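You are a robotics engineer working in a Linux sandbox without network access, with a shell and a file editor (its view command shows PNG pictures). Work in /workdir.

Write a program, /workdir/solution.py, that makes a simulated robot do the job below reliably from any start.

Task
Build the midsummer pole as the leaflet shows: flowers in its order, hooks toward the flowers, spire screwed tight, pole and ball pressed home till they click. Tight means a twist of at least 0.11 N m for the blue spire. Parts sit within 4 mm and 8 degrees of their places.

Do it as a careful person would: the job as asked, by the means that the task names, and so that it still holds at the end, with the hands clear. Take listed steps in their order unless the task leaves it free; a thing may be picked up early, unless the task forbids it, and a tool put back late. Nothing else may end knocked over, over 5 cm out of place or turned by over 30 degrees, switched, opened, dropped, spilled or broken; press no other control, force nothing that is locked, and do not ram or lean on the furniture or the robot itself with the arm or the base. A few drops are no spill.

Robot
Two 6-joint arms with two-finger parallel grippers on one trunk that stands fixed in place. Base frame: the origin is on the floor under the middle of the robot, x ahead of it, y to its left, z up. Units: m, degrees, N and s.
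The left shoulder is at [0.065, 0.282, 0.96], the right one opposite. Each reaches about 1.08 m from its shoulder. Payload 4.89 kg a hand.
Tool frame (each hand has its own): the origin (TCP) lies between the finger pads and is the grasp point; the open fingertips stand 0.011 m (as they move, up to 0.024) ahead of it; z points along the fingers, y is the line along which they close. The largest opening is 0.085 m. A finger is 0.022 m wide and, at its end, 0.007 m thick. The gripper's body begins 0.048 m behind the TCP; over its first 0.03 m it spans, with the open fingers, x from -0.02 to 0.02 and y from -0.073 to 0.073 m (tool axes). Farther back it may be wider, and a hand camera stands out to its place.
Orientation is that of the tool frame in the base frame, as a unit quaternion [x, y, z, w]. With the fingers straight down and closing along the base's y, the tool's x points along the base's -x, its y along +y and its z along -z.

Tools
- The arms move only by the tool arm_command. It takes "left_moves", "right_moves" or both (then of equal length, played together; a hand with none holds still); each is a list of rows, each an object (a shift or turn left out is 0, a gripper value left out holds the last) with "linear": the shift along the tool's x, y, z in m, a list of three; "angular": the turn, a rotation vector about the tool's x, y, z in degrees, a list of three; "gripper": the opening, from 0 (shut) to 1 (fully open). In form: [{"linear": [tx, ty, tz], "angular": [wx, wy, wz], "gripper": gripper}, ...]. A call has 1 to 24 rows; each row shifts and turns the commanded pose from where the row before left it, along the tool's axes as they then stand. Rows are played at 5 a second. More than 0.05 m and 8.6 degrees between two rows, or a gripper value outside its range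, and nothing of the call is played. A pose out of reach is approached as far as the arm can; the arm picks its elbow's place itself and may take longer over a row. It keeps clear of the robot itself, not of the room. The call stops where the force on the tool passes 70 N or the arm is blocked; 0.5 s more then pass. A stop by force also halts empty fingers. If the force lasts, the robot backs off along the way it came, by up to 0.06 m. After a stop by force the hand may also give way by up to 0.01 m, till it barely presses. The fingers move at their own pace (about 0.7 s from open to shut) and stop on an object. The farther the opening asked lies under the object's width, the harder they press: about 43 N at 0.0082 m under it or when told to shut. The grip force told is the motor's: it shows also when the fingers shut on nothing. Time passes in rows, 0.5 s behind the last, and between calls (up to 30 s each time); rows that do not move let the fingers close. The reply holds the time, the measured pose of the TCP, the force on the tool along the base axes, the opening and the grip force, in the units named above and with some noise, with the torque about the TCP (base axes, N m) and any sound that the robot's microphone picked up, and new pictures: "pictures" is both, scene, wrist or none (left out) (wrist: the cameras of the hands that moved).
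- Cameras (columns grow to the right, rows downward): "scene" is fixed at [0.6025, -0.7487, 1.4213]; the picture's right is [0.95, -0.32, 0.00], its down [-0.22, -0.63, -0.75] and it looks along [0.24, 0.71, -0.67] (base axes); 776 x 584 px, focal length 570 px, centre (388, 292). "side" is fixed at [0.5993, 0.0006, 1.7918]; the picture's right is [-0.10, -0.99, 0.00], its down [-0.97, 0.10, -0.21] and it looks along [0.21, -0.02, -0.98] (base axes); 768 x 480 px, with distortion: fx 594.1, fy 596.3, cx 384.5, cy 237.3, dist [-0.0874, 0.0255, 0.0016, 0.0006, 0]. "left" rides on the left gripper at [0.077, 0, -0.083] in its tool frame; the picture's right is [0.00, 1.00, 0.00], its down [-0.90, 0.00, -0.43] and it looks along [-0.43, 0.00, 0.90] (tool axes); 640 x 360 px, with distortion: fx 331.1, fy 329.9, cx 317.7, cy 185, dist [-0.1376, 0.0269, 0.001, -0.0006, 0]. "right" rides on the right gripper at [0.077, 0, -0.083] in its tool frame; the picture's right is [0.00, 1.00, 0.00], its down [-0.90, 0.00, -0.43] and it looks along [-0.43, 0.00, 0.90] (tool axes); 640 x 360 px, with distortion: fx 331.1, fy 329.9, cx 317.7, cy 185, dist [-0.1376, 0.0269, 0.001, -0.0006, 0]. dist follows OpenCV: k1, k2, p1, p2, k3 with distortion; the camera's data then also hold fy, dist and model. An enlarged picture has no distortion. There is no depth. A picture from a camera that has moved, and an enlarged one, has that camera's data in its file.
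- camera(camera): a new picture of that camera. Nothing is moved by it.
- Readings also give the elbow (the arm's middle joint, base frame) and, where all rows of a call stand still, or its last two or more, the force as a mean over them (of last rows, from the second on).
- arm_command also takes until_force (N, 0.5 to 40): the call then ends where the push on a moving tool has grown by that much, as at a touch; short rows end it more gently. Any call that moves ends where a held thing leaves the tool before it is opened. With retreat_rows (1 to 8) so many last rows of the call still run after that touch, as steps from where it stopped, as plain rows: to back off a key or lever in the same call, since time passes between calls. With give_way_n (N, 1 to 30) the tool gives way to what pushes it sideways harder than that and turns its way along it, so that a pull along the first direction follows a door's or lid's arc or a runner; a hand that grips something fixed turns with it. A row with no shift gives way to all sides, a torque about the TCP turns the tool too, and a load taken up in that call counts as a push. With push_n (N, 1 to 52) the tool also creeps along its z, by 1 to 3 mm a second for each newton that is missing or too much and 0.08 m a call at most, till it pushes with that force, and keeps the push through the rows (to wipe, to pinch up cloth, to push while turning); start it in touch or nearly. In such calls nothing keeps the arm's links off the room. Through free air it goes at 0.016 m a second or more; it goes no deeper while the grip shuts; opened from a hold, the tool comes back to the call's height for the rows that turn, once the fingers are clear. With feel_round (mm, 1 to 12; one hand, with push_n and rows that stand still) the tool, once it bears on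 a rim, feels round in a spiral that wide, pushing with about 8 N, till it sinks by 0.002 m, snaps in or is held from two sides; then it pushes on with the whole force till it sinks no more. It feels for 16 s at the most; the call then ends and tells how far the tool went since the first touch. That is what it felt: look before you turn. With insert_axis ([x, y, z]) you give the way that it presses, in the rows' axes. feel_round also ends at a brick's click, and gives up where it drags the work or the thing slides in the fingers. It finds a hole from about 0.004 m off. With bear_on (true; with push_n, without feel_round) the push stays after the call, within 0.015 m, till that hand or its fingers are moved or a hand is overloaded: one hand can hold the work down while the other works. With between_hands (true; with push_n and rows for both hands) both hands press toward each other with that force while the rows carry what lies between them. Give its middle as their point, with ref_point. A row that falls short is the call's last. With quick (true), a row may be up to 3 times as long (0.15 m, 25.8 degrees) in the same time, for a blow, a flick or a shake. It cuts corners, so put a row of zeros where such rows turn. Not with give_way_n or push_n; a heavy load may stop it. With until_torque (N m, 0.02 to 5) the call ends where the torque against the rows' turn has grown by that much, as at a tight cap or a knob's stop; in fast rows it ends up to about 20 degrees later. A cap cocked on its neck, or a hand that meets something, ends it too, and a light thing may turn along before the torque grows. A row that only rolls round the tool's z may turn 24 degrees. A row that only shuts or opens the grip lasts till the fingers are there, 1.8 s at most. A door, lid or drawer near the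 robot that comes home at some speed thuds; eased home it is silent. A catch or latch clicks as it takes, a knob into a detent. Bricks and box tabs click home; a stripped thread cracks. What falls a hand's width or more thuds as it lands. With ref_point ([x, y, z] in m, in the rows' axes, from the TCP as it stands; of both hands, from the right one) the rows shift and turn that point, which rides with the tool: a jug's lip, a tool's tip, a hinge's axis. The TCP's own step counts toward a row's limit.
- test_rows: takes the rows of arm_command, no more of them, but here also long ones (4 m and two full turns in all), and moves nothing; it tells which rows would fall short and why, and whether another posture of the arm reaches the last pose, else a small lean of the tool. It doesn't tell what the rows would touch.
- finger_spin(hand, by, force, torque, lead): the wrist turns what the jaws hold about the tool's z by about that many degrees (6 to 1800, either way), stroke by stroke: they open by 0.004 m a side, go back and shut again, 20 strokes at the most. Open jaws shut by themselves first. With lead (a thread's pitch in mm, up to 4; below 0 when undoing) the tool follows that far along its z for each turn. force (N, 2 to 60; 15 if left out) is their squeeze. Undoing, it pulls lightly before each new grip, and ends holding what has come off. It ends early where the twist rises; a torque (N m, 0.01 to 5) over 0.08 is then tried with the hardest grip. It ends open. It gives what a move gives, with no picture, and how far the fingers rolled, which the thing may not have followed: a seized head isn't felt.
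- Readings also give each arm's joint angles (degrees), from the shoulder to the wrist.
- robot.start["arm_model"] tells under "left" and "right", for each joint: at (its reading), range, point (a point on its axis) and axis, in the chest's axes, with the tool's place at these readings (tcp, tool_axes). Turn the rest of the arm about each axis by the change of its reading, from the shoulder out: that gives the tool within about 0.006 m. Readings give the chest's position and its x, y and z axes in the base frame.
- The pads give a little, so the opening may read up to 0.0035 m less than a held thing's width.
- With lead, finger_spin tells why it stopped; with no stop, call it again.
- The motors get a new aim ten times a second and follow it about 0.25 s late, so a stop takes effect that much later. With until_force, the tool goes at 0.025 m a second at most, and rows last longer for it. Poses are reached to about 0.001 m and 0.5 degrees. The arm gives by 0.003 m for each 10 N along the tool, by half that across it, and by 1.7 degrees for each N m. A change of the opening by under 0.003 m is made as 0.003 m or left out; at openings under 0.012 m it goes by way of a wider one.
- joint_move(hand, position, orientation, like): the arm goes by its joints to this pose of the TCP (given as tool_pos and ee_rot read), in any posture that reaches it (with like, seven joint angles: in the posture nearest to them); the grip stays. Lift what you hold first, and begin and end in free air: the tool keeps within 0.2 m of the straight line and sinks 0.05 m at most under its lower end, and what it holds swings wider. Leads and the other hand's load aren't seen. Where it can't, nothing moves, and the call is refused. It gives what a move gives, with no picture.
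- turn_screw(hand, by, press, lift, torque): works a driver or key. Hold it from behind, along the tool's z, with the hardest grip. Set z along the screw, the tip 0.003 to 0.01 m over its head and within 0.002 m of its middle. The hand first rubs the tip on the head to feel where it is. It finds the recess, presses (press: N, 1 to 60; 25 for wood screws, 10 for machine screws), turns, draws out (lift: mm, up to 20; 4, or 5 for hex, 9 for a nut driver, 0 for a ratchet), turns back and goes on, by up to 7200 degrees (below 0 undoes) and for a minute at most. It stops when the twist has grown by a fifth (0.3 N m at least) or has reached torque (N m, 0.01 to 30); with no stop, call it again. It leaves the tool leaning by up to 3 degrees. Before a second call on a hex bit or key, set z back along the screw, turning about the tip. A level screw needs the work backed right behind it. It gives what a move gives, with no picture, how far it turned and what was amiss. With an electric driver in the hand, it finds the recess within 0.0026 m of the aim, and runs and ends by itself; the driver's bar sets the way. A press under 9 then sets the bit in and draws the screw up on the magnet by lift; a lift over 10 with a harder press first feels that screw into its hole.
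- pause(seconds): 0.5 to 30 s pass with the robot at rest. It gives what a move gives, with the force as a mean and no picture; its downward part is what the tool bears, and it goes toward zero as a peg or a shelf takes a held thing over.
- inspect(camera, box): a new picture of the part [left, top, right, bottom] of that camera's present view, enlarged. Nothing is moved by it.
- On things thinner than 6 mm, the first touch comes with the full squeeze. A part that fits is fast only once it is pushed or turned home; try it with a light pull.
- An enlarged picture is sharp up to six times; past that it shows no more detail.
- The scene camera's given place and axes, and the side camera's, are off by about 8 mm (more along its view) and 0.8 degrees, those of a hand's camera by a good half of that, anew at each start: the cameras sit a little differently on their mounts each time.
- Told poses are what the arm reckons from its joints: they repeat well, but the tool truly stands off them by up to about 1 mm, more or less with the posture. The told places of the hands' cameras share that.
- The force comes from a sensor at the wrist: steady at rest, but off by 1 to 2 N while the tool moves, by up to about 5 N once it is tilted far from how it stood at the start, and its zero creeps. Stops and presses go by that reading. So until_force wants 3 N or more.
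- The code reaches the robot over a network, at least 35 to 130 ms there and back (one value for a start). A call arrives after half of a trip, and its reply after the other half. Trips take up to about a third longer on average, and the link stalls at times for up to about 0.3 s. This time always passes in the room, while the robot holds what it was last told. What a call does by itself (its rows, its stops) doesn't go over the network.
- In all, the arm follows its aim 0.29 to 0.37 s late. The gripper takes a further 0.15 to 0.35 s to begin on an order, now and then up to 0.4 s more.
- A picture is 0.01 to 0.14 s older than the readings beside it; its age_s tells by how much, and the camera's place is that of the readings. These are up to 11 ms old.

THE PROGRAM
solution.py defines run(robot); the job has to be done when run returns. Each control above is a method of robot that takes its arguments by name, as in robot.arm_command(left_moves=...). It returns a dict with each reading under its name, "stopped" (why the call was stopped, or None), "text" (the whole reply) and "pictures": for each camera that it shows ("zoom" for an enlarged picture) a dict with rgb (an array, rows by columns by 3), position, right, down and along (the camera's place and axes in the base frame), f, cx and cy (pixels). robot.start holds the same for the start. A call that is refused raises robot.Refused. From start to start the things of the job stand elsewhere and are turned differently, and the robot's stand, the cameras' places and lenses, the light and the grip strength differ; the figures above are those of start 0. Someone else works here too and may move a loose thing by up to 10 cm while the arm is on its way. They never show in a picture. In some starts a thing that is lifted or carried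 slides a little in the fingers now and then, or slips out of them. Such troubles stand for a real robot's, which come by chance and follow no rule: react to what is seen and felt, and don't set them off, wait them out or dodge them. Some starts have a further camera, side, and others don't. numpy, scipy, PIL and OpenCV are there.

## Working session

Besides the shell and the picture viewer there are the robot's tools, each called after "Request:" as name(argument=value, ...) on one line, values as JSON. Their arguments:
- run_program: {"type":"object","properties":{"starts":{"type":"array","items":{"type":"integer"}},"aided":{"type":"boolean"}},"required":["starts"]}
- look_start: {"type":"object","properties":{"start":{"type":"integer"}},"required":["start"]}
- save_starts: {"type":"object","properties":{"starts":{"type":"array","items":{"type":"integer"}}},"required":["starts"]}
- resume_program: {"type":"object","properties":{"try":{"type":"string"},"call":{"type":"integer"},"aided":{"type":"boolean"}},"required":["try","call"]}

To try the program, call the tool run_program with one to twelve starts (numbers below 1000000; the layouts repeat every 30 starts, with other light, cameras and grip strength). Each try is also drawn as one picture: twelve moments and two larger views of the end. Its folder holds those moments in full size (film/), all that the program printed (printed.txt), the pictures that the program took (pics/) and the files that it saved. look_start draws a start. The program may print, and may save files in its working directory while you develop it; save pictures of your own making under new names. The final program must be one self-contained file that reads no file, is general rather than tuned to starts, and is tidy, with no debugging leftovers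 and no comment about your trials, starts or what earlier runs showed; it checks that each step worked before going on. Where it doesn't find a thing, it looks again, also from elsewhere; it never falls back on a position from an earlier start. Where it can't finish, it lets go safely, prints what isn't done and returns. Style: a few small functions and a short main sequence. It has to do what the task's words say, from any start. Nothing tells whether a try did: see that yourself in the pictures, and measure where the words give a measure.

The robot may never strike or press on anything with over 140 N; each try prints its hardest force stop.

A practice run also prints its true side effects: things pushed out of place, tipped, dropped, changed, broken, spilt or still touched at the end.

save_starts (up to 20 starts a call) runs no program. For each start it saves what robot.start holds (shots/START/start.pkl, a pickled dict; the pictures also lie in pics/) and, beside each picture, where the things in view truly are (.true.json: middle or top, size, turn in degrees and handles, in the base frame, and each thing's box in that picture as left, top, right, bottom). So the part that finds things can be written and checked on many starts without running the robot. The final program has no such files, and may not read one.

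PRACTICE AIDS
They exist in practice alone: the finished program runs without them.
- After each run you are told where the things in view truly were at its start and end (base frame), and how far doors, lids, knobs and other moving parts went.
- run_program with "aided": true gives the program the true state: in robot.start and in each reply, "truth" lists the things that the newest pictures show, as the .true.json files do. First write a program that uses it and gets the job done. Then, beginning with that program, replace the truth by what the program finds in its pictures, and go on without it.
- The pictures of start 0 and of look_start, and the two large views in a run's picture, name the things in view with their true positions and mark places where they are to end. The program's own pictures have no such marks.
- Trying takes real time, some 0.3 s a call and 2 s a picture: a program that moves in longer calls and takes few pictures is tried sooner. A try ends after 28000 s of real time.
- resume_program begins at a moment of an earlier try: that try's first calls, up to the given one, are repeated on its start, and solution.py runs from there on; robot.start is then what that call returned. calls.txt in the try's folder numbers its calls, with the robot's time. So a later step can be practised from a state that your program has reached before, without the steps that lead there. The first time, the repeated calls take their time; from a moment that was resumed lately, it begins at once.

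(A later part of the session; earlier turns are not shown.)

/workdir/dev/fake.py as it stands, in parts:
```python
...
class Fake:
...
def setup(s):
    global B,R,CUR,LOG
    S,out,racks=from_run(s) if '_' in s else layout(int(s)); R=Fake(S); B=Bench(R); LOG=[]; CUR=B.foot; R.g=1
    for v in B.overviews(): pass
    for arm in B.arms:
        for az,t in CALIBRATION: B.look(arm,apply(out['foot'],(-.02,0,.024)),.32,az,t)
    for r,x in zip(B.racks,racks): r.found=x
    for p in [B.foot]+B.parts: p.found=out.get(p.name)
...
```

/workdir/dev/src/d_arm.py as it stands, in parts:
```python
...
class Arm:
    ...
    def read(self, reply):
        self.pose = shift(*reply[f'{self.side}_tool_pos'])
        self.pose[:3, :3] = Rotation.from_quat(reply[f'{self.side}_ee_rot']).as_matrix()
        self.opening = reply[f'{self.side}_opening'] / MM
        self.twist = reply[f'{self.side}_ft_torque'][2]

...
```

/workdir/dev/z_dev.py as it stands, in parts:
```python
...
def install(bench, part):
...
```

```bash
cd /workdir/dev; cat src/f_job.py; cat z_dev.py; cat build.sh; cat fake.py; cat ends.py; cat o.sh
```

```text
# ---------------------------------------------------------------- the steps

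TIGHT = .13     # twist (N m) that has to be felt on the spire
STROKE = (1, 2, 4, 6, 9, *range(12, 69, 4), 70, 71)      # degrees, eased at both ends


def approach(bench, part):
    """Brings a hand before the part and looks closely where it is; gives the plan for it."""
    kind = part.kind
    for _ in range(6):
        if part.found is None:
            bench.find(part)
        first, views = plan(bench, part), []
        arm, ready = first.arm, part.pose @ first.take @ STANDOFF
        if kind is POLE:    # only its square top shows how it is turned
            views = [bench.look(arm, apply(part.pose, (0, 0, .2)), .24, azimuth, 25, .12) for azimuth in (-35, 10)]
        bench.travel(arm, ready, first.grip.opening)
        views.append(arm.view(kind.middle(part.pose), .04 + np.ptp(kind.solid[:, 1:], axis=0).max()))
        match = fit_resting(kind, part.pose, views)
        part.found = match.pose if match.matched[-1] > .3 * match.looked[-1] + 3 else None
        if part.found is not None:
            for way in plan(bench, part), first:
                if way.arm is arm and close(ready, part.pose @ way.take @ STANDOFF, 15, 16):
                    return way
    raise Mishap(f'the {part.name} is not seen clearly')


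def grasp(bench, part):
    """Closes a hand on the part; gives the plan for it."""
    way = approach(bench, part)
    arm, target = way.arm, part.pose @ way.take
    arm.move(target @ STANDOFF, opening=way.grip.opening)
    arm.move(target, until_force=8)
    arm.part, arm.grip, arm.hold, arm.heard = part, way.grip, way.hold, ''
    if close(arm.pose, target, 3, 3):
        arm.set_fingers(0)
    if abs(arm.opening - way.grip.width) > 4:
        let_go(arm)
        part.found = None
        raise Mishap(f'the fingers missed the {part.name}')
    return way


def check_grip(arm):
    if not arm.holding:
        raise Mishap(f'the {arm.part.name} is not in the hand')


def withdraw(arm):
    """Lifts the held part clear of what it rests on, or off its seat."""
    kind, seat = arm.part.kind, arm.part.seat
    off = kind.middle(arm.pose @ inv(arm.hold)) - kind.middle(seat)
    if norm(off[:2]) > .015 or off[2] < -.015:
        arm.move(shift(z=.045) @ arm.pose)
    elif arm.move(shift(z=(kind.depth + kind.waits[1]) * MM - off[2]) @ arm.pose, until_force=8):
        arm.move(shift(*-kind.waits[0] * MM * seat[:3, 0]) @ arm.pose, until_force=8)


def let_go(arm):
    arm.set_fingers(min(arm.grip.opening, arm.grip.width + 10))
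    arm.part = None
    arm.move(arm.pose @ STANDOFF)


def put_down(bench, arm, pose):
    bench.travel(arm, shift(z=.04) @ pose @ arm.hold)
    check_grip(arm)
    arm.follow(line(arm.pose, (0, 0, -.045), 3), until_force=4)
    arm.part.found = pose
    let_go(arm)


def fetch(bench, part):
    """Gets the part into a hand that can mount it, with a change of grip on the table if need be; gives the arm."""
    for _ in range(4):
        way = grasp(bench, part)
        withdraw(way.arm)
        if way.stopover is None:
            return way.arm
        put_down(bench, way.arm, way.stopover)
    raise Mishap(f'there is no grip to mount the {part.name} with')


def watch(bench, arm, part):
    """Sets the other hand's camera on the seat, about square to the working hand."""
    other = bench.other(arm)
    working = heading((part.seat @ arm.hold)[:3, 2])
    azimuth = arm.outward * np.clip(arm.outward * working + 100, 25, 80)
    spot = apply(part.seat, (0, 0, (part.kind.depth + 15) * MM))
    poses = [other.eye_on(spot, distance, azimuth, tilt) for distance, tilt in product((.33, .38), (42, 52, 62))]
    pose = min(poses, key=lambda pose: other.strain(pose) > 100 or bench.apart(other, pose) < ELBOW_ROOM)
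    if not close(other.pose, pose, 20, 8):
        bench.travel(other, pose)


def register(bench, parent, views):
    """Finds the parent, with what is on it, in the views, and trims each view to agree with that."""
    shape = [(colour, apply(inv(parent.pose) @ part.pose, cloud)) for part in [bench.foot] + bench.parts
             if part is parent or part.parent is parent and part.placed for colour, cloud in part.kind.shape]
    freedom = (8, 8, 0, 0, 0, 5 * (parent.kind.symmetry == 360))
    match = refit(shape, parent.pose, views, shift(*parent.pose[:3, 3]), freedom, [np.eye(4)], drift=.7)
    if match.share < .35:
        bench.find_foot([arm.view(bench.foot.pose[:3, 3], 1) for arm in bench.arms])
        raise Mishap(f'the {parent.name} is not where it was')
    if parent.kind in BARS:
        bench.foot.found = shift(*(match.pose - parent.pose)[:3, 3]) @ bench.foot.pose
        parent.settle(match.pose)
    else:
        bench.foot.found = match.pose @ inv(parent.pose) @ bench.foot.pose
    for view, drift in zip(views, match.drifts):
        view.pose = inv(drift) @ view.pose


def measure(bench, arm, part):
    """Sees the part, in the hand or on its seat, from the working hand and from the side; gives its pose."""
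    kind = part.kind

    def expected():
        return arm.pose @ inv(arm.hold) if arm.part else part.seat

    watch(bench, arm, part)
    spot = (apply(part.seat, (0, 0, kind.depth * MM)) + apply(expected(), (0, 0, kind.waist * MM / 2))) / 2
    views = [hand.view(spot, .12 + np.ptp(kind.solid[:, 1]) / 4) for hand in (arm, bench.other(arm))]
    register(bench, part.parent, views)
    guess = expected()
    frame = shift(*kind.middle(guess)) @ turn('z', heading(arm.pose[:3, 2]))
    freedom = (6, 3, 6, 2, 6, 6 * bool(kind.symmetry))
    sags = [shift(z=-sag * MM) for sag in ((0, 7, 14, 21) if arm.part else (0, -7))]
    match = refit(kind.shape, guess, views, frame, freedom, sags)
    if match.share < .25:
        raise Mishap(f'the {part.name} is not seen')
    return match.pose


def align(bench, arm, part):
    """Brings the part before its seat and finds how it sits in the fingers."""
    kind = part.kind
    waiting = shift(-kind.waits[0] * MM, 0, (kind.depth + kind.waits[1]) * MM)
    for _ in range(4):
        before = part.seat @ waiting @ arm.hold
        bench.travel(arm, before)
        check_grip(arm)
        arm.hold = inv(measure(bench, arm, part)) @ arm.pose
        if close(before, part.seat @ waiting @ arm.hold, 5, 7):
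            return
    raise Mishap(f'the {part.name} does not hold still')


def lower(arm, part):
    """Lowers the part onto its seat, feeling for the way in if it catches."""
    kind = part.kind

    def height():
        return (arm.pose @ inv(arm.hold) - part.seat)[2, 3]

    if not arm.move(part.seat @ shift(z=(kind.depth + min(kind.waits[1], 3)) * MM) @ arm.hold, until_force=5):
        raise Mishap(f'the {part.name} met something')
    for _ in range(2):
        slow = min(height() + 1.5 * MM, .024)
        poses = line(arm.pose, (0, 0, -slow), 1.5)
        arm.follow(poses + line(poses[-1], (0, 0, slow - height() - 1.6 * MM), 5), until_force=6)
        check_grip(arm)
        if height() < 5.5 * MM:
            return
        arm.follow([arm.pose] * 3, push_n=6, feel_round=3, insert_axis=(-arm.pose[2, :3]).tolist())
        if height() < 5.5 * MM:
            return
    raise Mishap(f'the {part.name} does not go in')


def click(arm, part):
    for force in (18, 25, 32):
        if 'snap' not in arm.heard:
            arm.follow(line(arm.pose, (0, 0, -.016), 1), until_force=force)
    if 'snap' not in arm.heard:
        raise Mishap(f'the {part.name} did not click')


def screw(bench, arm, part):
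    """Turns the spire down in strokes, until two in a row end against more than the twist asked."""
    bench.travel(bench.other(arm), bench.other(arm).home)
    axis = shift(*part.seat[:3, 3])
    start = axis @ turn('z', 35 - 20 * arm.outward) @ arm.grip.pose

    def turned(pose, angles):
        return [axis @ turn('z', -angle) @ inv(axis) @ pose for angle in angles]

    arm.set_fingers(arm.grip.width + 10)
    twists = [0]
    for _ in range(30):
        arm.move(start)
        if not close(arm.pose, start, 1.2, 2):
            arm.move(start)
        arm.set_fingers(0)
        check_grip(arm)
        if not arm.follow(turned(start, STROKE), until_torque=.2):
            arm.follow(turned(arm.pose, (2.5, 5)))
        held = arm.twist
        arm.set_fingers(arm.grip.width + 10)
        twists.append(arm.twist - held)
        if min(twists[-2:]) > TIGHT:
            return
    let_go(arm)
    raise Mishap('the spire does not get tight')


def mount(bench, part):
    kind = part.kind
    arm = next((arm for arm in bench.arms if arm.part), None) or fetch(bench, part)
    align(bench, arm, part)
    lower(arm, part)
    if kind.clicks:
        click(arm, part)
    if kind is SPIRE:
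        screw(bench, arm, part)
    let_go(arm)
    if kind is SPIRE:   # the foot may have turned with it
        bench.find_foot([bench.look(arm, bench.foot.pose[:3, 3], .42, -15, 10)])
    part.found = part.seat
    if not kind.clicks and kind is not SPIRE:
        part.found = measure(bench, arm, part)
        joint = shift(z=min(kind.waist, kind.depth) * MM)
        if not close(part.found @ joint, part.seat @ joint, 4, 7):
            raise Mishap(f'the {part.name} is not in its place')
    part.settle(part.found)


def install(bench, part):
    """Mounts the part; after a mishap it draws back and tries again."""
    for _ in range(5):
        try:
            mount(bench, part)
        except Mishap as trouble:
            print(f'Trouble: {trouble}.')
            for arm in bench.arms:
                if arm.holding:
                    withdraw(arm)
                elif arm.part:
                    let_go(arm)
                    part.found = None
        if part.placed:
            return
    raise Mishap(f'the {part.name} could not be mounted')


def stand_back(bench):
    """Puts down what is still in a hand, and takes both hands clear."""
    for arm in sorted(bench.arms, key=lambda arm: arm.part is None):
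        try:
            if arm.part:
                ways = ((*handling(bench, arm.part, pose)(arm, arm.grip), pose) for pose in stopovers(bench, arm.part))
                _, arm.hold, pose = next((way for way in ways if way[0] < 100), (0, arm.hold, arm.part.found))
                put_down(bench, arm, pose)
            bench.travel(arm, arm.home)
        except (Mishap, arm.robot.Refused) as trouble:
            print(f'The {arm.side} hand could not be taken clear: {trouble}.')


def run(robot):
    bench = Bench(robot)
    try:
        bench.survey()
        for part in bench.parts:
            install(bench, part)
    except (Mishap, robot.Refused) as trouble:
        print(f'Stopped: {trouble}. Not done:', ', '.join(part.name for part in bench.parts if not part.placed))
    stand_back(bench)


# ======== development wrapper (not part of the final program)
import pickle as _pk, sys as _sys, time as _time, traceback as _tb
np.set_printoptions(precision=1, suppress=True, linewidth=220)
_OUT = open('out.txt', 'w'); _REC = []; _ST = dict(n=OPTS.get('call', 0), t=0, part='survey', quiet=0)
def _P(*a): print(*a, file=_OUT, flush=True)
def _yaw(P): return np.degrees(np.arctan2(-P[0, 1], P[1, 1]))
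def _d(A, B):
    D = as_six(inv(A) @ B); return f'{(B-A)[:3,3]*1000} {np.degrees(A[:3,:3]@D[3:])}'
def _desc(P): z = P[:3, 2]; return '%.0f/%.0f%s' % (heading(z), np.degrees(np.arccos(np.clip(-z[2], -1, 1))), '^' * int(P[2, 0] > 0))
def _who():
    f = _sys._getframe(2); o = []
    while f and len(o) < 2:
        if f.f_code.co_name not in ('follow', 'move', 'call', '<listcomp>', '<genexpr>', 'wrapped'): o.append(f.f_code.co_name)
        f = f.f_back
    return '<'.join(o)
class _Proxy:
    def __init__(s, r): s.r = r; s.start = r.start; s.Refused = r.Refused
    def __getattr__(s, name):
        def call(**k):
            r = getattr(s.r, name)(**k); _ST['n'] += 1
            if name == 'inspect': _ST['pic'] = r['pictures']['zoom']
            elif 'time' in r:
                h = _ST['h'] = 'left' if 'left_moves' in k else 'right' if 'right_moves' in k else _ST['h']; _ST['t'] = r['time']
                ex = [l.split('; the commanded')[0][:150] for l in r['text'].split('\n') if not l.startswith(('time', 'left_', 'right_', 'chest')) and 'joints allow' not in l]
                _P(f"  {_ST['n']} t={r['time']} {h[0]} {_who()} n={len(k.get(h+'_moves',()))} p={np.array(r[h+'_tool_pos'])*1000} F={np.array(r[h+'_ft_force'])} T={r[h+'_ft_torque']} o={r[h+'_opening']*1000:.1f}", *ex)
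            return r
        return call
_View = View
class View(_View):
    def __init__(s, picture, *a):
        super().__init__(picture, *a); s.n = _ST['n']; s.canvas = picture['rgb'].copy(); s.k = 0; s.name = f"v{s.n:03d}_{_ST['part'].replace(' ','')}.jpg"
        s.meta = dict(n=s.n, pic={k: v for k, v in picture.items() if k != 'rgb'}, grey=s.grey, distance=s.pixel * s.f)
        cv2.imwrite(s.name, s.canvas[::-1, ::-1, ::-1])
def _draw(shape, pose, v, col):
    for c, p, n in outline(shape, pose, v):
        for u in v.project(p, pose): cv2.circle(v.canvas, tuple(np.int32(u * 16).tolist()), 6, col, -1, cv2.LINE_AA, 4)
    cv2.imwrite(v.name, v.canvas[::-1, ::-1, ::-1], [1, 92])
_fit, _search, _rest, _measure, _plan, _install, _cal, _stock, _find, _pick = fit, search, fit_resting, measure, plan, install, calibrate, Bench.take_stock, Bench.find, fetch
_refit = refit
def refit(shape, guess, views, *a, **k):
    m = _refit(shape, guess, views, *a, **k); _ST['last'] = views
    if k:
        _P(f"    reg {[v.n for v in views]} {_d(guess,m.pose)} {m.share:.2f} {np.array(m.matched)} drift {np.array([norm(d[:3,3]) for d in m.drifts])*1000}")
        for v, d in zip(views, m.drifts): _draw(shape, d @ m.pose, v, (0, 255, 255))
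    return m
_best = best_of
def best_of(m): _ST['best'] = r = _best(m); return r
def _quiet(f, *a, **k):
    _ST['quiet'] += 1
    try: return f(*a, **k)
    finally: _ST['quiet'] -= 1
def _note(what, views, **k): _REC.append(dict(what=what, part=_ST['part'], views=[dict(v.meta, pose=v.pose) for v in views], **k))
def search(kind, views, rests=(), possible=lambda pose: True):
    t = _time.time(); r = _quiet(_search, kind, views, rests, possible); _ST.setdefault('r', {})[kind] = r
    if len(rests):
        top = sorted(r, key=lambda m: -m.share)[:5]; _note('search', views, poses=[(m.pose, m.share) for m in r])
        _P(f"  search {[v.n for v in views]} cpu {_time.time()-t:.0f}", *[f"{kind.middle(m.pose)*1000} up{m.pose[2,2]:.2f} {m.share:.2f}|" for m in top])
        for v in views:
            if top: _draw(kind.shape, top[0].pose, v, (255, 255, 0))
    return r
def fit_resting(kind, guess, views):
    m = _quiet(_rest, kind, guess, views)
    if not _ST['quiet']:
        _P(f"    rest {[v.n for v in views]} {_d(guess,m.pose)} {m.share:.2f} {np.array(m.matched)}"); _note('rest', views, guess=guess, pose=m.pose)
        for v in views: _draw(kind.shape, m.pose, v, (255, 0, 255))
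    return m
def _take(s, views):
    _stock(s, views); parts = s.racks + [p for p in s.parts if not p.placed]; _note('stock', views, name=[p.name for p in parts], pose=[p.found for p in parts])
    for part in parts:
        ok = part.found is not None
        _P(f"  stock {part.name}", *((part.found[:3, 3] * 1000, '%.0f' % _yaw(part.found)) if ok else ('NO',)), sorted([int(x.share * 100) for x in _ST['r'][part.kind]])[::-1][:4])
        if ok:
            for v in views: _draw(part.kind.shape, part.found, v, (255, 0, 255))
Bench.take_stock = _take
def _fnd(s, part):
    _P('  find', part.name); _find(s, part); _P('  found', part.name, part.kind.middle(part.found) * 1000, 'axis', part.found[:3, 2].round(2).tolist())
Bench.find = _fnd
def fetch(bench, part):
    arm = _pick(bench, part); drops = OPTS.get('drop', {}); drops = drops.get(_KEY, {})
    for name in list(drops):
        if name in part.name:
            share = drops.pop(name); lean = 0
            if isinstance(share, list): share, lean = share
            if name == 'white' and isinstance(share, tuple):
                bench.foot.found = shift(*share[:2]) @ bench.foot.pose @ turn('z', share[2]); _P('  INJECTED foot error'); continue
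            target = part.seat @ shift(-part.kind.waits[0] * MM, 0, (part.kind.depth + part.kind.waits[1]) * MM) @ arm.hold
            poses = route(arm.pose, target, bench.clear_way(arm, target, arm.opening), 28)
            arm.follow(poses[:max(int(len(poses) * share), 1)])
            if lean: arm.follow([arm.pose @ turn('y', a) for a in np.linspace(0, lean, 8)[1:]])
            _P('  INJECTED DROP at', arm.pose[:3, 3] * 1000); arm.set_fingers(arm.grip.width + 12); arm.set_fingers(0)
    return arm
import os as _os
_KEY = int(_os.getcwd().rsplit('start', 1)[1]) if 'start' in _os.getcwd() else -1
def calibrate(foot, vv):
    for k, v in enumerate(vv): _note('cal', v, arm=k, guess=foot)
    m, P = _cal(foot, vv); _P('  calibrate', *[as_six(x) * 1000 for x in m], P[:3, 3] * 1000, _yaw(P))
    for v in sum(vv, []): _draw(FOOT.shape, P, v, (0, 255, 255))
    return m, P
_view = Arm.view
def _v(s, *a):
    v = _view(s, *a); _ST.setdefault('views', []).append(dict(v.meta, pose=v.pose)); return v
Arm.view = _v
def measure(bench, arm, part):
    _ST['views'] = []; rec = dict(what='measure', part=part.name, guess=arm.pose @ inv(arm.hold) if arm.part else part.seat, parent=part.parent.pose, seat=part.seat, tool=arm.pose, views=_ST['views']); _REC.append(rec)
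    try: rec['pose'] = r = _measure(bench, arm, part)
    finally: _ST['views'] = []
    _P('   measure vs seat', _d(part.seat, r), '| vs guess', _d(rec['guess'] if arm.part else part.seat, r), 'held' if arm.part else 'free', '%.2f' % _ST['best'].share, np.array(_ST['best'].matched))
    for v in _ST['last']: _draw(part.kind.shape, r, v, (255, 0, 255))
    return r
def plan(bench, part):
    t = _time.time(); r = _plan(bench, part); to = part.seat if r.stopover is None else r.stopover
    _P(f"   plan {r.arm.side} c{r.cost:.0f} w{r.grip.width}/{r.grip.opening} {_desc(part.pose@r.take)} > {_desc(to@r.hold)}", '' if r.stopover is None else f'stopover {to[:3,3]*1000} up{to[2,2]:.1f} yaw {_yaw(to):.0f}', f"cpu {_time.time()-t:.1f}")
    return r
def _save(bench):
    _pk.dump(_REC, open('rec.pkl', 'wb'))
    _pk.dump(dict(racks=[r.found for r in bench.racks], parts={p.name: (p.found, p.placed, p.slack) for p in [bench.foot] + bench.parts}, arms=[(a.mount, a.grey) for a in bench.arms]), open(f"state{_ST['n']:03d}.pkl", 'wb'))
def install(bench, part):
    _ST['part'] = part.name; _ST['bench'] = bench
    if part.placed or _ST.get('over') or any(k in part.name for k in OPTS.get('skip', ())): return
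    _save(bench); _P(f"== {part.name} after call {_ST['n']} t={_ST['t']}")
    try: _install(bench, part)
    except Mishap as e:
        _P('!! MISHAP', e)
        _r = bench.arms[0].robot.r.camera(camera='scene')['pictures']['scene']['rgb']; _ST['n'] += 1; cv2.imwrite(f"v{_ST['n']:03d}_scene.jpeg", _r[..., ::-1])
        if not OPTS.get('go_on') or part.kind in (POLE, LONG_BAR, SLEEVE, SHORT_BAR, SPIRE): raise
        for arm in bench.arms:
            if arm.part: let_go(arm)
        part.placed = True
    _ST['over'] = part.name == OPTS.get('stop')
_Mishap = Mishap.__init__
def _mi(s, *a): _Mishap(s, *a); _P('! mishap:', *a)
Mishap.__init__ = _mi
if 'state' in OPTS:
    def _load(s):
        S = _pk.load(open(OPTS['state'], 'rb'))
        for r, x in zip(s.racks, S['racks']): r.found = x
        for p in [s.foot] + s.parts: p.found, p.placed, p.slack = S['parts'][p.name]; p.slack = np.zeros(6) + p.slack * (np.size(p.slack) > 1)
        for a, x in zip(s.arms, S['arms']): a.mount, a.grey = x
    Bench.survey = _load
_run = run
def run(robot):
    t = _time.time()
    if 'state' in OPTS:
        S0 = _pk.load(open(OPTS['state'].rsplit('/', 1)[0] + '/start.pkl', 'rb')); cur = dict(robot.start)
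        init = Arm.__init__
        def _init(s, r, side):
            r.start = S0; init(s, r, side); s.read(cur)
        Arm.__init__ = _init
    else: S0 = {k: v for k, v in robot.start.items() if k != 'truth'}
    _pk.dump(S0, open('start.pkl', 'wb'))
    try: _run(_Proxy(robot))
    except Exception: _P(_tb.format_exc()); print(_tb.format_exc()[-400:])
    _pk.dump(_REC, open('rec.pkl', 'wb'))
    if 'bench' in _ST: _save(_ST['bench'])
    _P(f"END t={_ST['t']} real={_time.time()-t:.0f}")
#!/bin/bash
# build.sh            -> clean solution.py ; build.sh "dict(...)" -> with the development wrapper
cd /workdir; cat dev/src/[a-y]_*.py > solution.py
if [ -n "$1" ]; then printf '\n\nOPTS = %s\n' "$1" >> solution.py; cat dev/z_dev.py >> solution.py; fi
python -m py_compile solution.py && wc -l solution.py
# kinematic dry run: no pictures, parts known exactly.  args: run dirs (state file) or shot numbers
exec(open('/workdir/dev/tv.py').read())
def layout(s):
    T=things(s); out={}; P=lambda t,z,x=0:shift(*t['centre'][:2],z)@turn('z',t['yaw']+90)@shift(x)
    S=pickle.load(open(f'/workdir/shots/{s}/start.pkl','rb'))
    w={'large':[],'small':[]}; racks=[None]*3; fl=[]
    for t in T:
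        n=t['name']
        if 'flower' in n: out[n]=P(t,.746); fl.append(out[n])
        elif 'wreath' in n: w[n.split()[0]].append(P(t,.746))
        elif 'crossbar' in n: out[n.split()[0]+' bar']=P(t,.74,.015)
        elif 'sleeve' in n: out['sleeve']=P(t,.74)
        elif 'foot' in n: out['foot']=P(t,.74,.02)
        elif 'birch' in n: B=P(t,.746); out['left birch']=B; out['right birch']=B@shift(0,-.075); out['pole']=B@shift(0,-.155); racks[1]=B@shift(0,-.08,-.006)
    for k in w:
        for side,p in zip(('left','right'),w[k]): out[f'{k} {side} wreath']=p
    out['spire']=shift(.69,-.07,.74); out['ball']=shift(.70,.02,.74)
    return S,out,racks
def from_run(name):
    d=f'/workdir/runs/{name}'; S=pickle.load(open(sorted(glob.glob(d+'/state*.pkl'))[0],'rb'))
    racks=S['racks'] if isinstance(S['racks'],list) else pickle.load(open(d+'/racks.pkl','rb'))
    return pickle.load(open(d+'/start.pkl','rb')),{k:v[0] for k,v in S['parts'].items()},racks
class Fake:
    class Refused(Exception): pass
    def __init__(s,S): s.start=S; s.r={k:v for k,v in S.items() if k.startswith(('left_','right_'))}; s.t=0; s.tw=0; s.bad=set()
    def arm_command(s,**k):
        h='left' if 'left_moves' in k else 'right'; arm=B.arms[h=='right']; P=arm.pose; s.t+=.6
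        for r in k[h+'_moves']:
            assert norm(r['linear'])<=.05 and norm(r['angular'])<=8.6,r
            P=P@nudge(np.r_[r['linear'],np.radians(r['angular'])]); s.t+=max(.2,norm(r['linear'])/.025*('until_force' in k))
            if 'gripper' in r: s.r[h+'_opening']=r['gripper']*.085 or arm.grip.width*MM; s.t+=.5
            st,roll,pts=arm.posture(P); o=B.other(arm); d=norm(pts[:,None]-o.posture(o.pose)[2],axis=2).min()
            if st>.812: s.bad.add(f'reach {h} {CUR.name}')
            if abs(roll)>172: s.bad.add(f'roll {h} {CUR.name}')
            if d<.16: s.bad.add(f'arms {h} {CUR.name}')
            g=gap(B.obstacles(without=CUR),P,gripper_boxes(round(s.r[h+'_opening']/MM))); s.g=min(s.g,g)
        s.r[h+'_tool_pos']=P[:3,3]; s.r[h+'_ee_rot']=Rotation.from_matrix(P[:3,:3]).as_quat()
        if 'until_torque' in k:
            s.tw+=1
            if s.tw>2: return dict(s.r,stopped=None,text='',**{h+'_ft_torque':[0,0,-.3]})
        return dict(s.r,stopped=None,text='heard: snap'*(k.get('until_force',0)>17))
Arm.view=lambda *a:None
fit_resting=lambda k,g,v,*a:Match(g,np.array([99]),np.array([99]))
measure=lambda b,a,p:(watch(b,a,p),a.pose@inv(a.hold) if a.part else p.seat)[1]
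def desc(P): z=P[:3,2]; return '%.0f/%.0f%s'%(heading(z),np.degrees(np.arccos(np.clip(-z[2],-1,1))),'^'*int(P[2,0]>0))
Bench.find_foot=lambda *a:None
_pick=grasp
def grasp(b,p):
    r=_pick(b,p); LOG.append(f"{p.name[:7]}:{r.arm.side[0]} c{r.cost:.0f} {desc(p.pose@r.take)}>{desc((p.seat if r.stopover is None else r.stopover)@r.hold)}"+('' if r.stopover is None else f' via {r.stopover[:2,3].round(2)} yaw{yaw_of(r.stopover):.0f} up{r.stopover[2,2]:.0f}')); return r
def setup(s):
    global B,R,CUR,LOG
    S,out,racks=from_run(s) if '_' in s else layout(int(s)); R=Fake(S); B=Bench(R); LOG=[]; CUR=B.foot; R.g=1
    for v in B.overviews(): pass
    for arm in B.arms:
        for az,t in CALIBRATION: B.look(arm,apply(out['foot'],(-.02,0,.024)),.32,az,t)
    for r,x in zip(B.racks,racks): r.found=x
    for p in [B.foot]+B.parts: p.found=out.get(p.name)
if __name__=='__main__':
  for s in sys.argv[1:]:
    t0=time.time(); setup(s)
    for CUR in B.parts:
        if CUR.found is None: continue
        R.g=1
        try: install(B,CUR); LOG[-1]+=f' g{R.g*1000:.0f}'
        except Mishap as e: LOG.append(f'!!{e}'); CUR.placed=True
    stand_back(B)
    print(s,f'sim {R.t:.0f} cpu {time.time()-t0:.0f}',R.bad,' | '.join(LOG),flush=True)
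import sys,glob,re,numpy as np
def T(l): return float(re.search(r'T=\[(.*?)\]',l)[1].split(',')[2]) if 'T=[' in l else float(re.search(r'Tz=(\S+)',l)[1])
for d in sorted(glob.glob(f'/workdir/runs/{sys.argv[1]}_start*'),key=lambda d:int(d.split('start')[1])):
    L=[l for l in open(d+'/out.txt') if ' t=' in l and ' p=[' in l]; o=[]
    for i,l in enumerate(L):
        if ' screw<' in l and 'n=22' in l and 'o=2' in l:
            free=[T(x) for x in L[i+1:i+3] if 'o=3' in x and 'set_fingers' in x]
            o.append((re.search(r'row (\d+)',l)[1]+':' if 'stopped' in l else '')+('%.0f'%(100*(np.mean(free)-T(L[i+('stopped' in l)]))) if free else '?'))
    if o: print(d.split('/')[-1],len(o),' '.join(o))
#!/bin/bash
# o.sh RUN [from-pattern] [to-pattern] : condensed log
sed -n "/${2:-==}/,/${3:-END}/p" /workdir/runs/$1/out.txt | grep -v "fit [a-z]* \[[0-9]*\] " | grep -v "   plan.*cpu XX" | sed -e 's/stopped in row \([0-9]*\) ([a-z]* hand): the force on the tool changed by as much as was asked/FSTOP\1/' -e 's/stopped in row \([0-9]*\) ([a-z]* hand)/STOP\1/' -e 's/the [a-z]* tool went since the first touch/went/' -e 's/<install//' -e 's/  */ /g' | cut -c1-200
```

```bash
cd /workdir/dev; export OMP_NUM_THREADS=1; cat tv.py; cat ed.py; ls ../runs | tail -20; python fake.py 028_start7 2>&1 | tr '|' '\n'
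```

```text
import pickle,glob,sys,time,json,os
src=''.join(open(f).read() for f in sorted(glob.glob('/workdir/dev/src/[a-y]_*.py')))
exec(compile(src,'sol','exec'))
np.set_printoptions(precision=2,suppress=True,linewidth=200)
def yaw_of(P): return np.degrees(np.arctan2(-P[0,1],P[1,1]))
def undist(pic):
    if 'dist' not in pic: return pic
    K=np.array([[pic['f'],0,pic['cx']],[0,pic.get('fy',pic['f']),pic['cy']],[0,0,1.]]); K2=K.copy(); K2[1,1]=K2[0,0]
    q={k:v for k,v in pic.items() if k not in('dist','fy')}; q['rgb']=cv2.undistort(pic['rgb'],K,np.array(pic['dist'],float),None,K2); return q
def draw(im,shape,pose,view,col=(255,0,255)):
    for c,p,n in outline(shape,pose,view):
        for u in view.project(p,pose): cv2.circle(im,tuple(np.int32(u*16).tolist()),8,col,-1,cv2.LINE_AA,4)
    return im
def mont(ims,cols,f='/workdir/dev/m1.png'):
    h=max(i.shape[0] for i in ims); w=max(i.shape[1] for i in ims); R=(len(ims)+cols-1)//cols
    o=np.zeros((R*h,cols*w,3),np.uint8)
    for k,i in enumerate(ims): o[k//cols*h:k//cols*h+i.shape[0],k%cols*w:k%cols*w+i.shape[1]]=i
    cv2.imwrite(f,o[...,::-1])
def things(s):
    out=[]
    for f in glob.glob(f'/workdir/shots/{s}/pics/*.true.json'):
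        T=json.load(open(f)); T=T if isinstance(T,list) else T.get('things',T)
        out+=[t for t in T if not any(t['name']==o['name'] and t['centre']==o['centre'] for o in out)]
    return out
class Run:
    def __init__(s,name):
        s.dir=f'/workdir/runs/{name}'; s.rec=pickle.load(open(s.dir+'/rec.pkl','rb')) if os.path.exists(s.dir+'/rec.pkl') else []
        ns=sorted(int(os.path.basename(f)[1:4]) for f in glob.glob(s.dir+'/v*.jpg')); s.file=dict(zip(ns,sorted(glob.glob(s.dir+'/pics/*_zoom.png'))[-len(ns):]))
    def view(s,m):
        rgb=np.ascontiguousarray(cv2.imread(s.file[m['n']])[...,::-1]); v=View(dict(m['pic'],rgb=rgb),np.eye(4),m['grey'],m['distance']); v.pose=m['pose']; v.im=rgb; v.n=m['n']; return v
    def at(s,n): return [r for r in s.rec if any(v['n']==n for v in r['views'])]
    def v(s,n): return [s.view(v) for v in s.at(n)[-1]['views'] if v['n']==n][0]
PARTS={p.name:p for p in (lambda f,p:[f]+p)(*leaflet())}
def crop(im,u,w=80,h=80,k=4): 
    return cv2.resize(cv2.getRectSubPix(im,(w,h),(float(u[0]),float(u[1]))),None,fx=k,fy=k,interpolation=cv2.INTER_NEAREST)[::-1,::-1]
def sub(f,a,b):
    p='/workdir/dev/'+(f if f.startswith('z_') else 'src/'+f); s=open(p).read(); assert s.count(a)==1,(f,a,s.count(a)); open(p,'w').write(s.replace(a,b))
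def cut(f,a,b,new):
    p='/workdir/dev/'+(f if f.startswith('z_') else 'src/'+f); s=open(p).read(); i=s.index(a); j=s.index(b,i+1); open(p,'w').write(s[:i]+new+s[j:])
026_start7
026_start8
027_start0
027_start1
027_start10
027_start11
027_start13
027_start18
027_start2
027_start4
027_start5
027_start6
027_start7
027_start9
028_start10
028_start11
028_start17
028_start6
028_start7
028_start9
028_start7 sim 725 cpu 15 set() white f:l c3 -1/30>-30/30 g11 
 blue fl:l c3 -29/30>-60/30 g6 
 yellow :l c2 25/30>-60/30 g6 
 pink fl:l c4 -33/30>-60/30 g6 
 red flo:l c3 -31/30>-60/30 g6 
 purple :l c3 31/30>-60/30 g6 
 orange :l c3 28/30>-60/30 g6 
 left bi:r c2 -15/35>15/35 g10 
 right b:r c2 0/35>15/35 g24 
 pole:r c1 11/46>0/46 g20 
 long ba:l c18 -84/45^>-75/45^ g5 
 sleeve:r c1 -15/35>15/35 g6 
 short b:r c23 78/45^>120/45^ via [ 0.8  -0.32] yaw30 up1 
 short b:l c14 -60/45^>-75/45^ g-1000 
 spire:r c4 15/33>15/33 g3 
 ball:r c5 15/35>15/35 g3 
 large l:l c11 -10/42>15/40 g1 
 large r:l c7 8/40>15/40 g1 
 small l:l c10 5/40>15/40 g1 
 small r:l c10 7/40>15/40 g1
```

```bash
cd /workdir/dev; export OMP_NUM_THREADS=1; cat > t20.py <<'E'
import sys
a=sys.argv[1:]; sys.argv=sys.argv[:1]
exec(open('/workdir/dev/fake.py').read().split("if __name__")[0])
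_ac=Fake.arm_command
def ac(s,**k):
    g=s.g; s.g=1; r=_ac(s,**k)
    h='left' if 'left_moves' in k else 'right'
    f=sys._getframe(2); names=[]
    while f and len(names)<4: names.append(f.f_code.co_name); f=f.f_back
    if CUR.name==a[1]: print(h,names,np.array(s.r[h+'_tool_pos'])*1000,'g',round(s.g*1000,1), s.r[h+'_opening'])
    s.g=min(g,s.g); return r
Fake.arm_command=ac
setup(a[0])
for CUR in B.parts:
    R.g=1; install(B,CUR)
    if CUR.name==a[1]: break
E
python t20.py 028_start7 'short bar'
```

```text
right ['move', 'travel', 'approach', 'grasp'] [ 831.44 -359.25  867.  ] g 27.0 0.036000000000000004
right ['move', 'travel', 'approach', 'grasp'] [ 830.35 -385.48  807.75] g 30.0 0.036000000000000004
right ['move', 'grasp', 'grasp', 'fetch'] [ 830.35 -385.48  807.75] g 30.0 0.036000000000000004
right ['move', 'grasp', 'grasp', 'fetch'] [ 839.44 -344.04  765.33] g 5.6 0.036000000000000004
right ['set_fingers', 'grasp', 'grasp', 'fetch'] [ 839.44 -344.04  765.33] g 4.8 0.022
right ['move', 'withdraw', 'fetch', 'mount'] [ 839.44 -344.04  810.33] g 16.5 0.022
right ['move', 'travel', 'put_down', 'fetch'] [ 815.52 -346.89  805.33] g 30.0 0.022
right ['put_down', 'fetch', 'mount', 'install'] [ 815.52 -346.89  760.33] g -1000 0.022
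right ['set_fingers', 'let_go', 'put_down', 'fetch'] [ 815.52 -346.89  760.33] g -1000 0.032
right ['move', 'let_go', 'put_down', 'fetch'] [ 836.74 -383.63  802.75] g 21.6 0.032
right ['move', 'travel', 'approach', 'grasp'] [ 580. -360. 1060.] g 30.0 0.032
left ['move', 'travel', 'approach', 'grasp'] [727.14 -82.35 944.74] g 30.0 0.036000000000000004
left ['move', 'travel', 'approach', 'grasp'] [ 763.26 -256.37  807.75] g 30.0 0.036000000000000004
left ['move', 'grasp', 'grasp', 'fetch'] [ 763.26 -256.37  807.75] g 30.0 0.036000000000000004
left ['move', 'grasp', 'grasp', 'fetch'] [ 784.48 -293.11  765.33] g 5.6 0.036000000000000004
left ['set_fingers', 'grasp', 'grasp', 'fetch'] [ 784.48 -293.11  765.33] g 4.8 0.022
left ['move', 'withdraw', 'fetch', 'mount'] [ 784.48 -293.11  810.33] g 16.5 0.022
left ['move', 'travel', 'align', 'mount'] [ 843.05  -21.22 1039.33] g 29.5 0.022
right ['move', 'travel', 'watch', '<lambda>'] [ 712.01 -123.9  1125.53] g 30.0 0.032
left ['move', 'lower', 'mount', 'install'] [ 876.79  -11.89 1022.33] g 17.5 0.022
left ['lower', 'mount', 'install', '<module>'] [876.79 -11.89 991.73] g 6.0 0.022
left ['set_fingers', 'let_go', 'mount', 'install'] [876.79 -11.89 991.73] g 9.8 0.032
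left ['move', 'let_go', 'mount', 'install'] [ 865.48   29.   1034.15] g 13.7 0.032
```

```bash
cd /workdir; dev/build.sh "dict(go_on=1)"
```

```text
1310 solution.py
```

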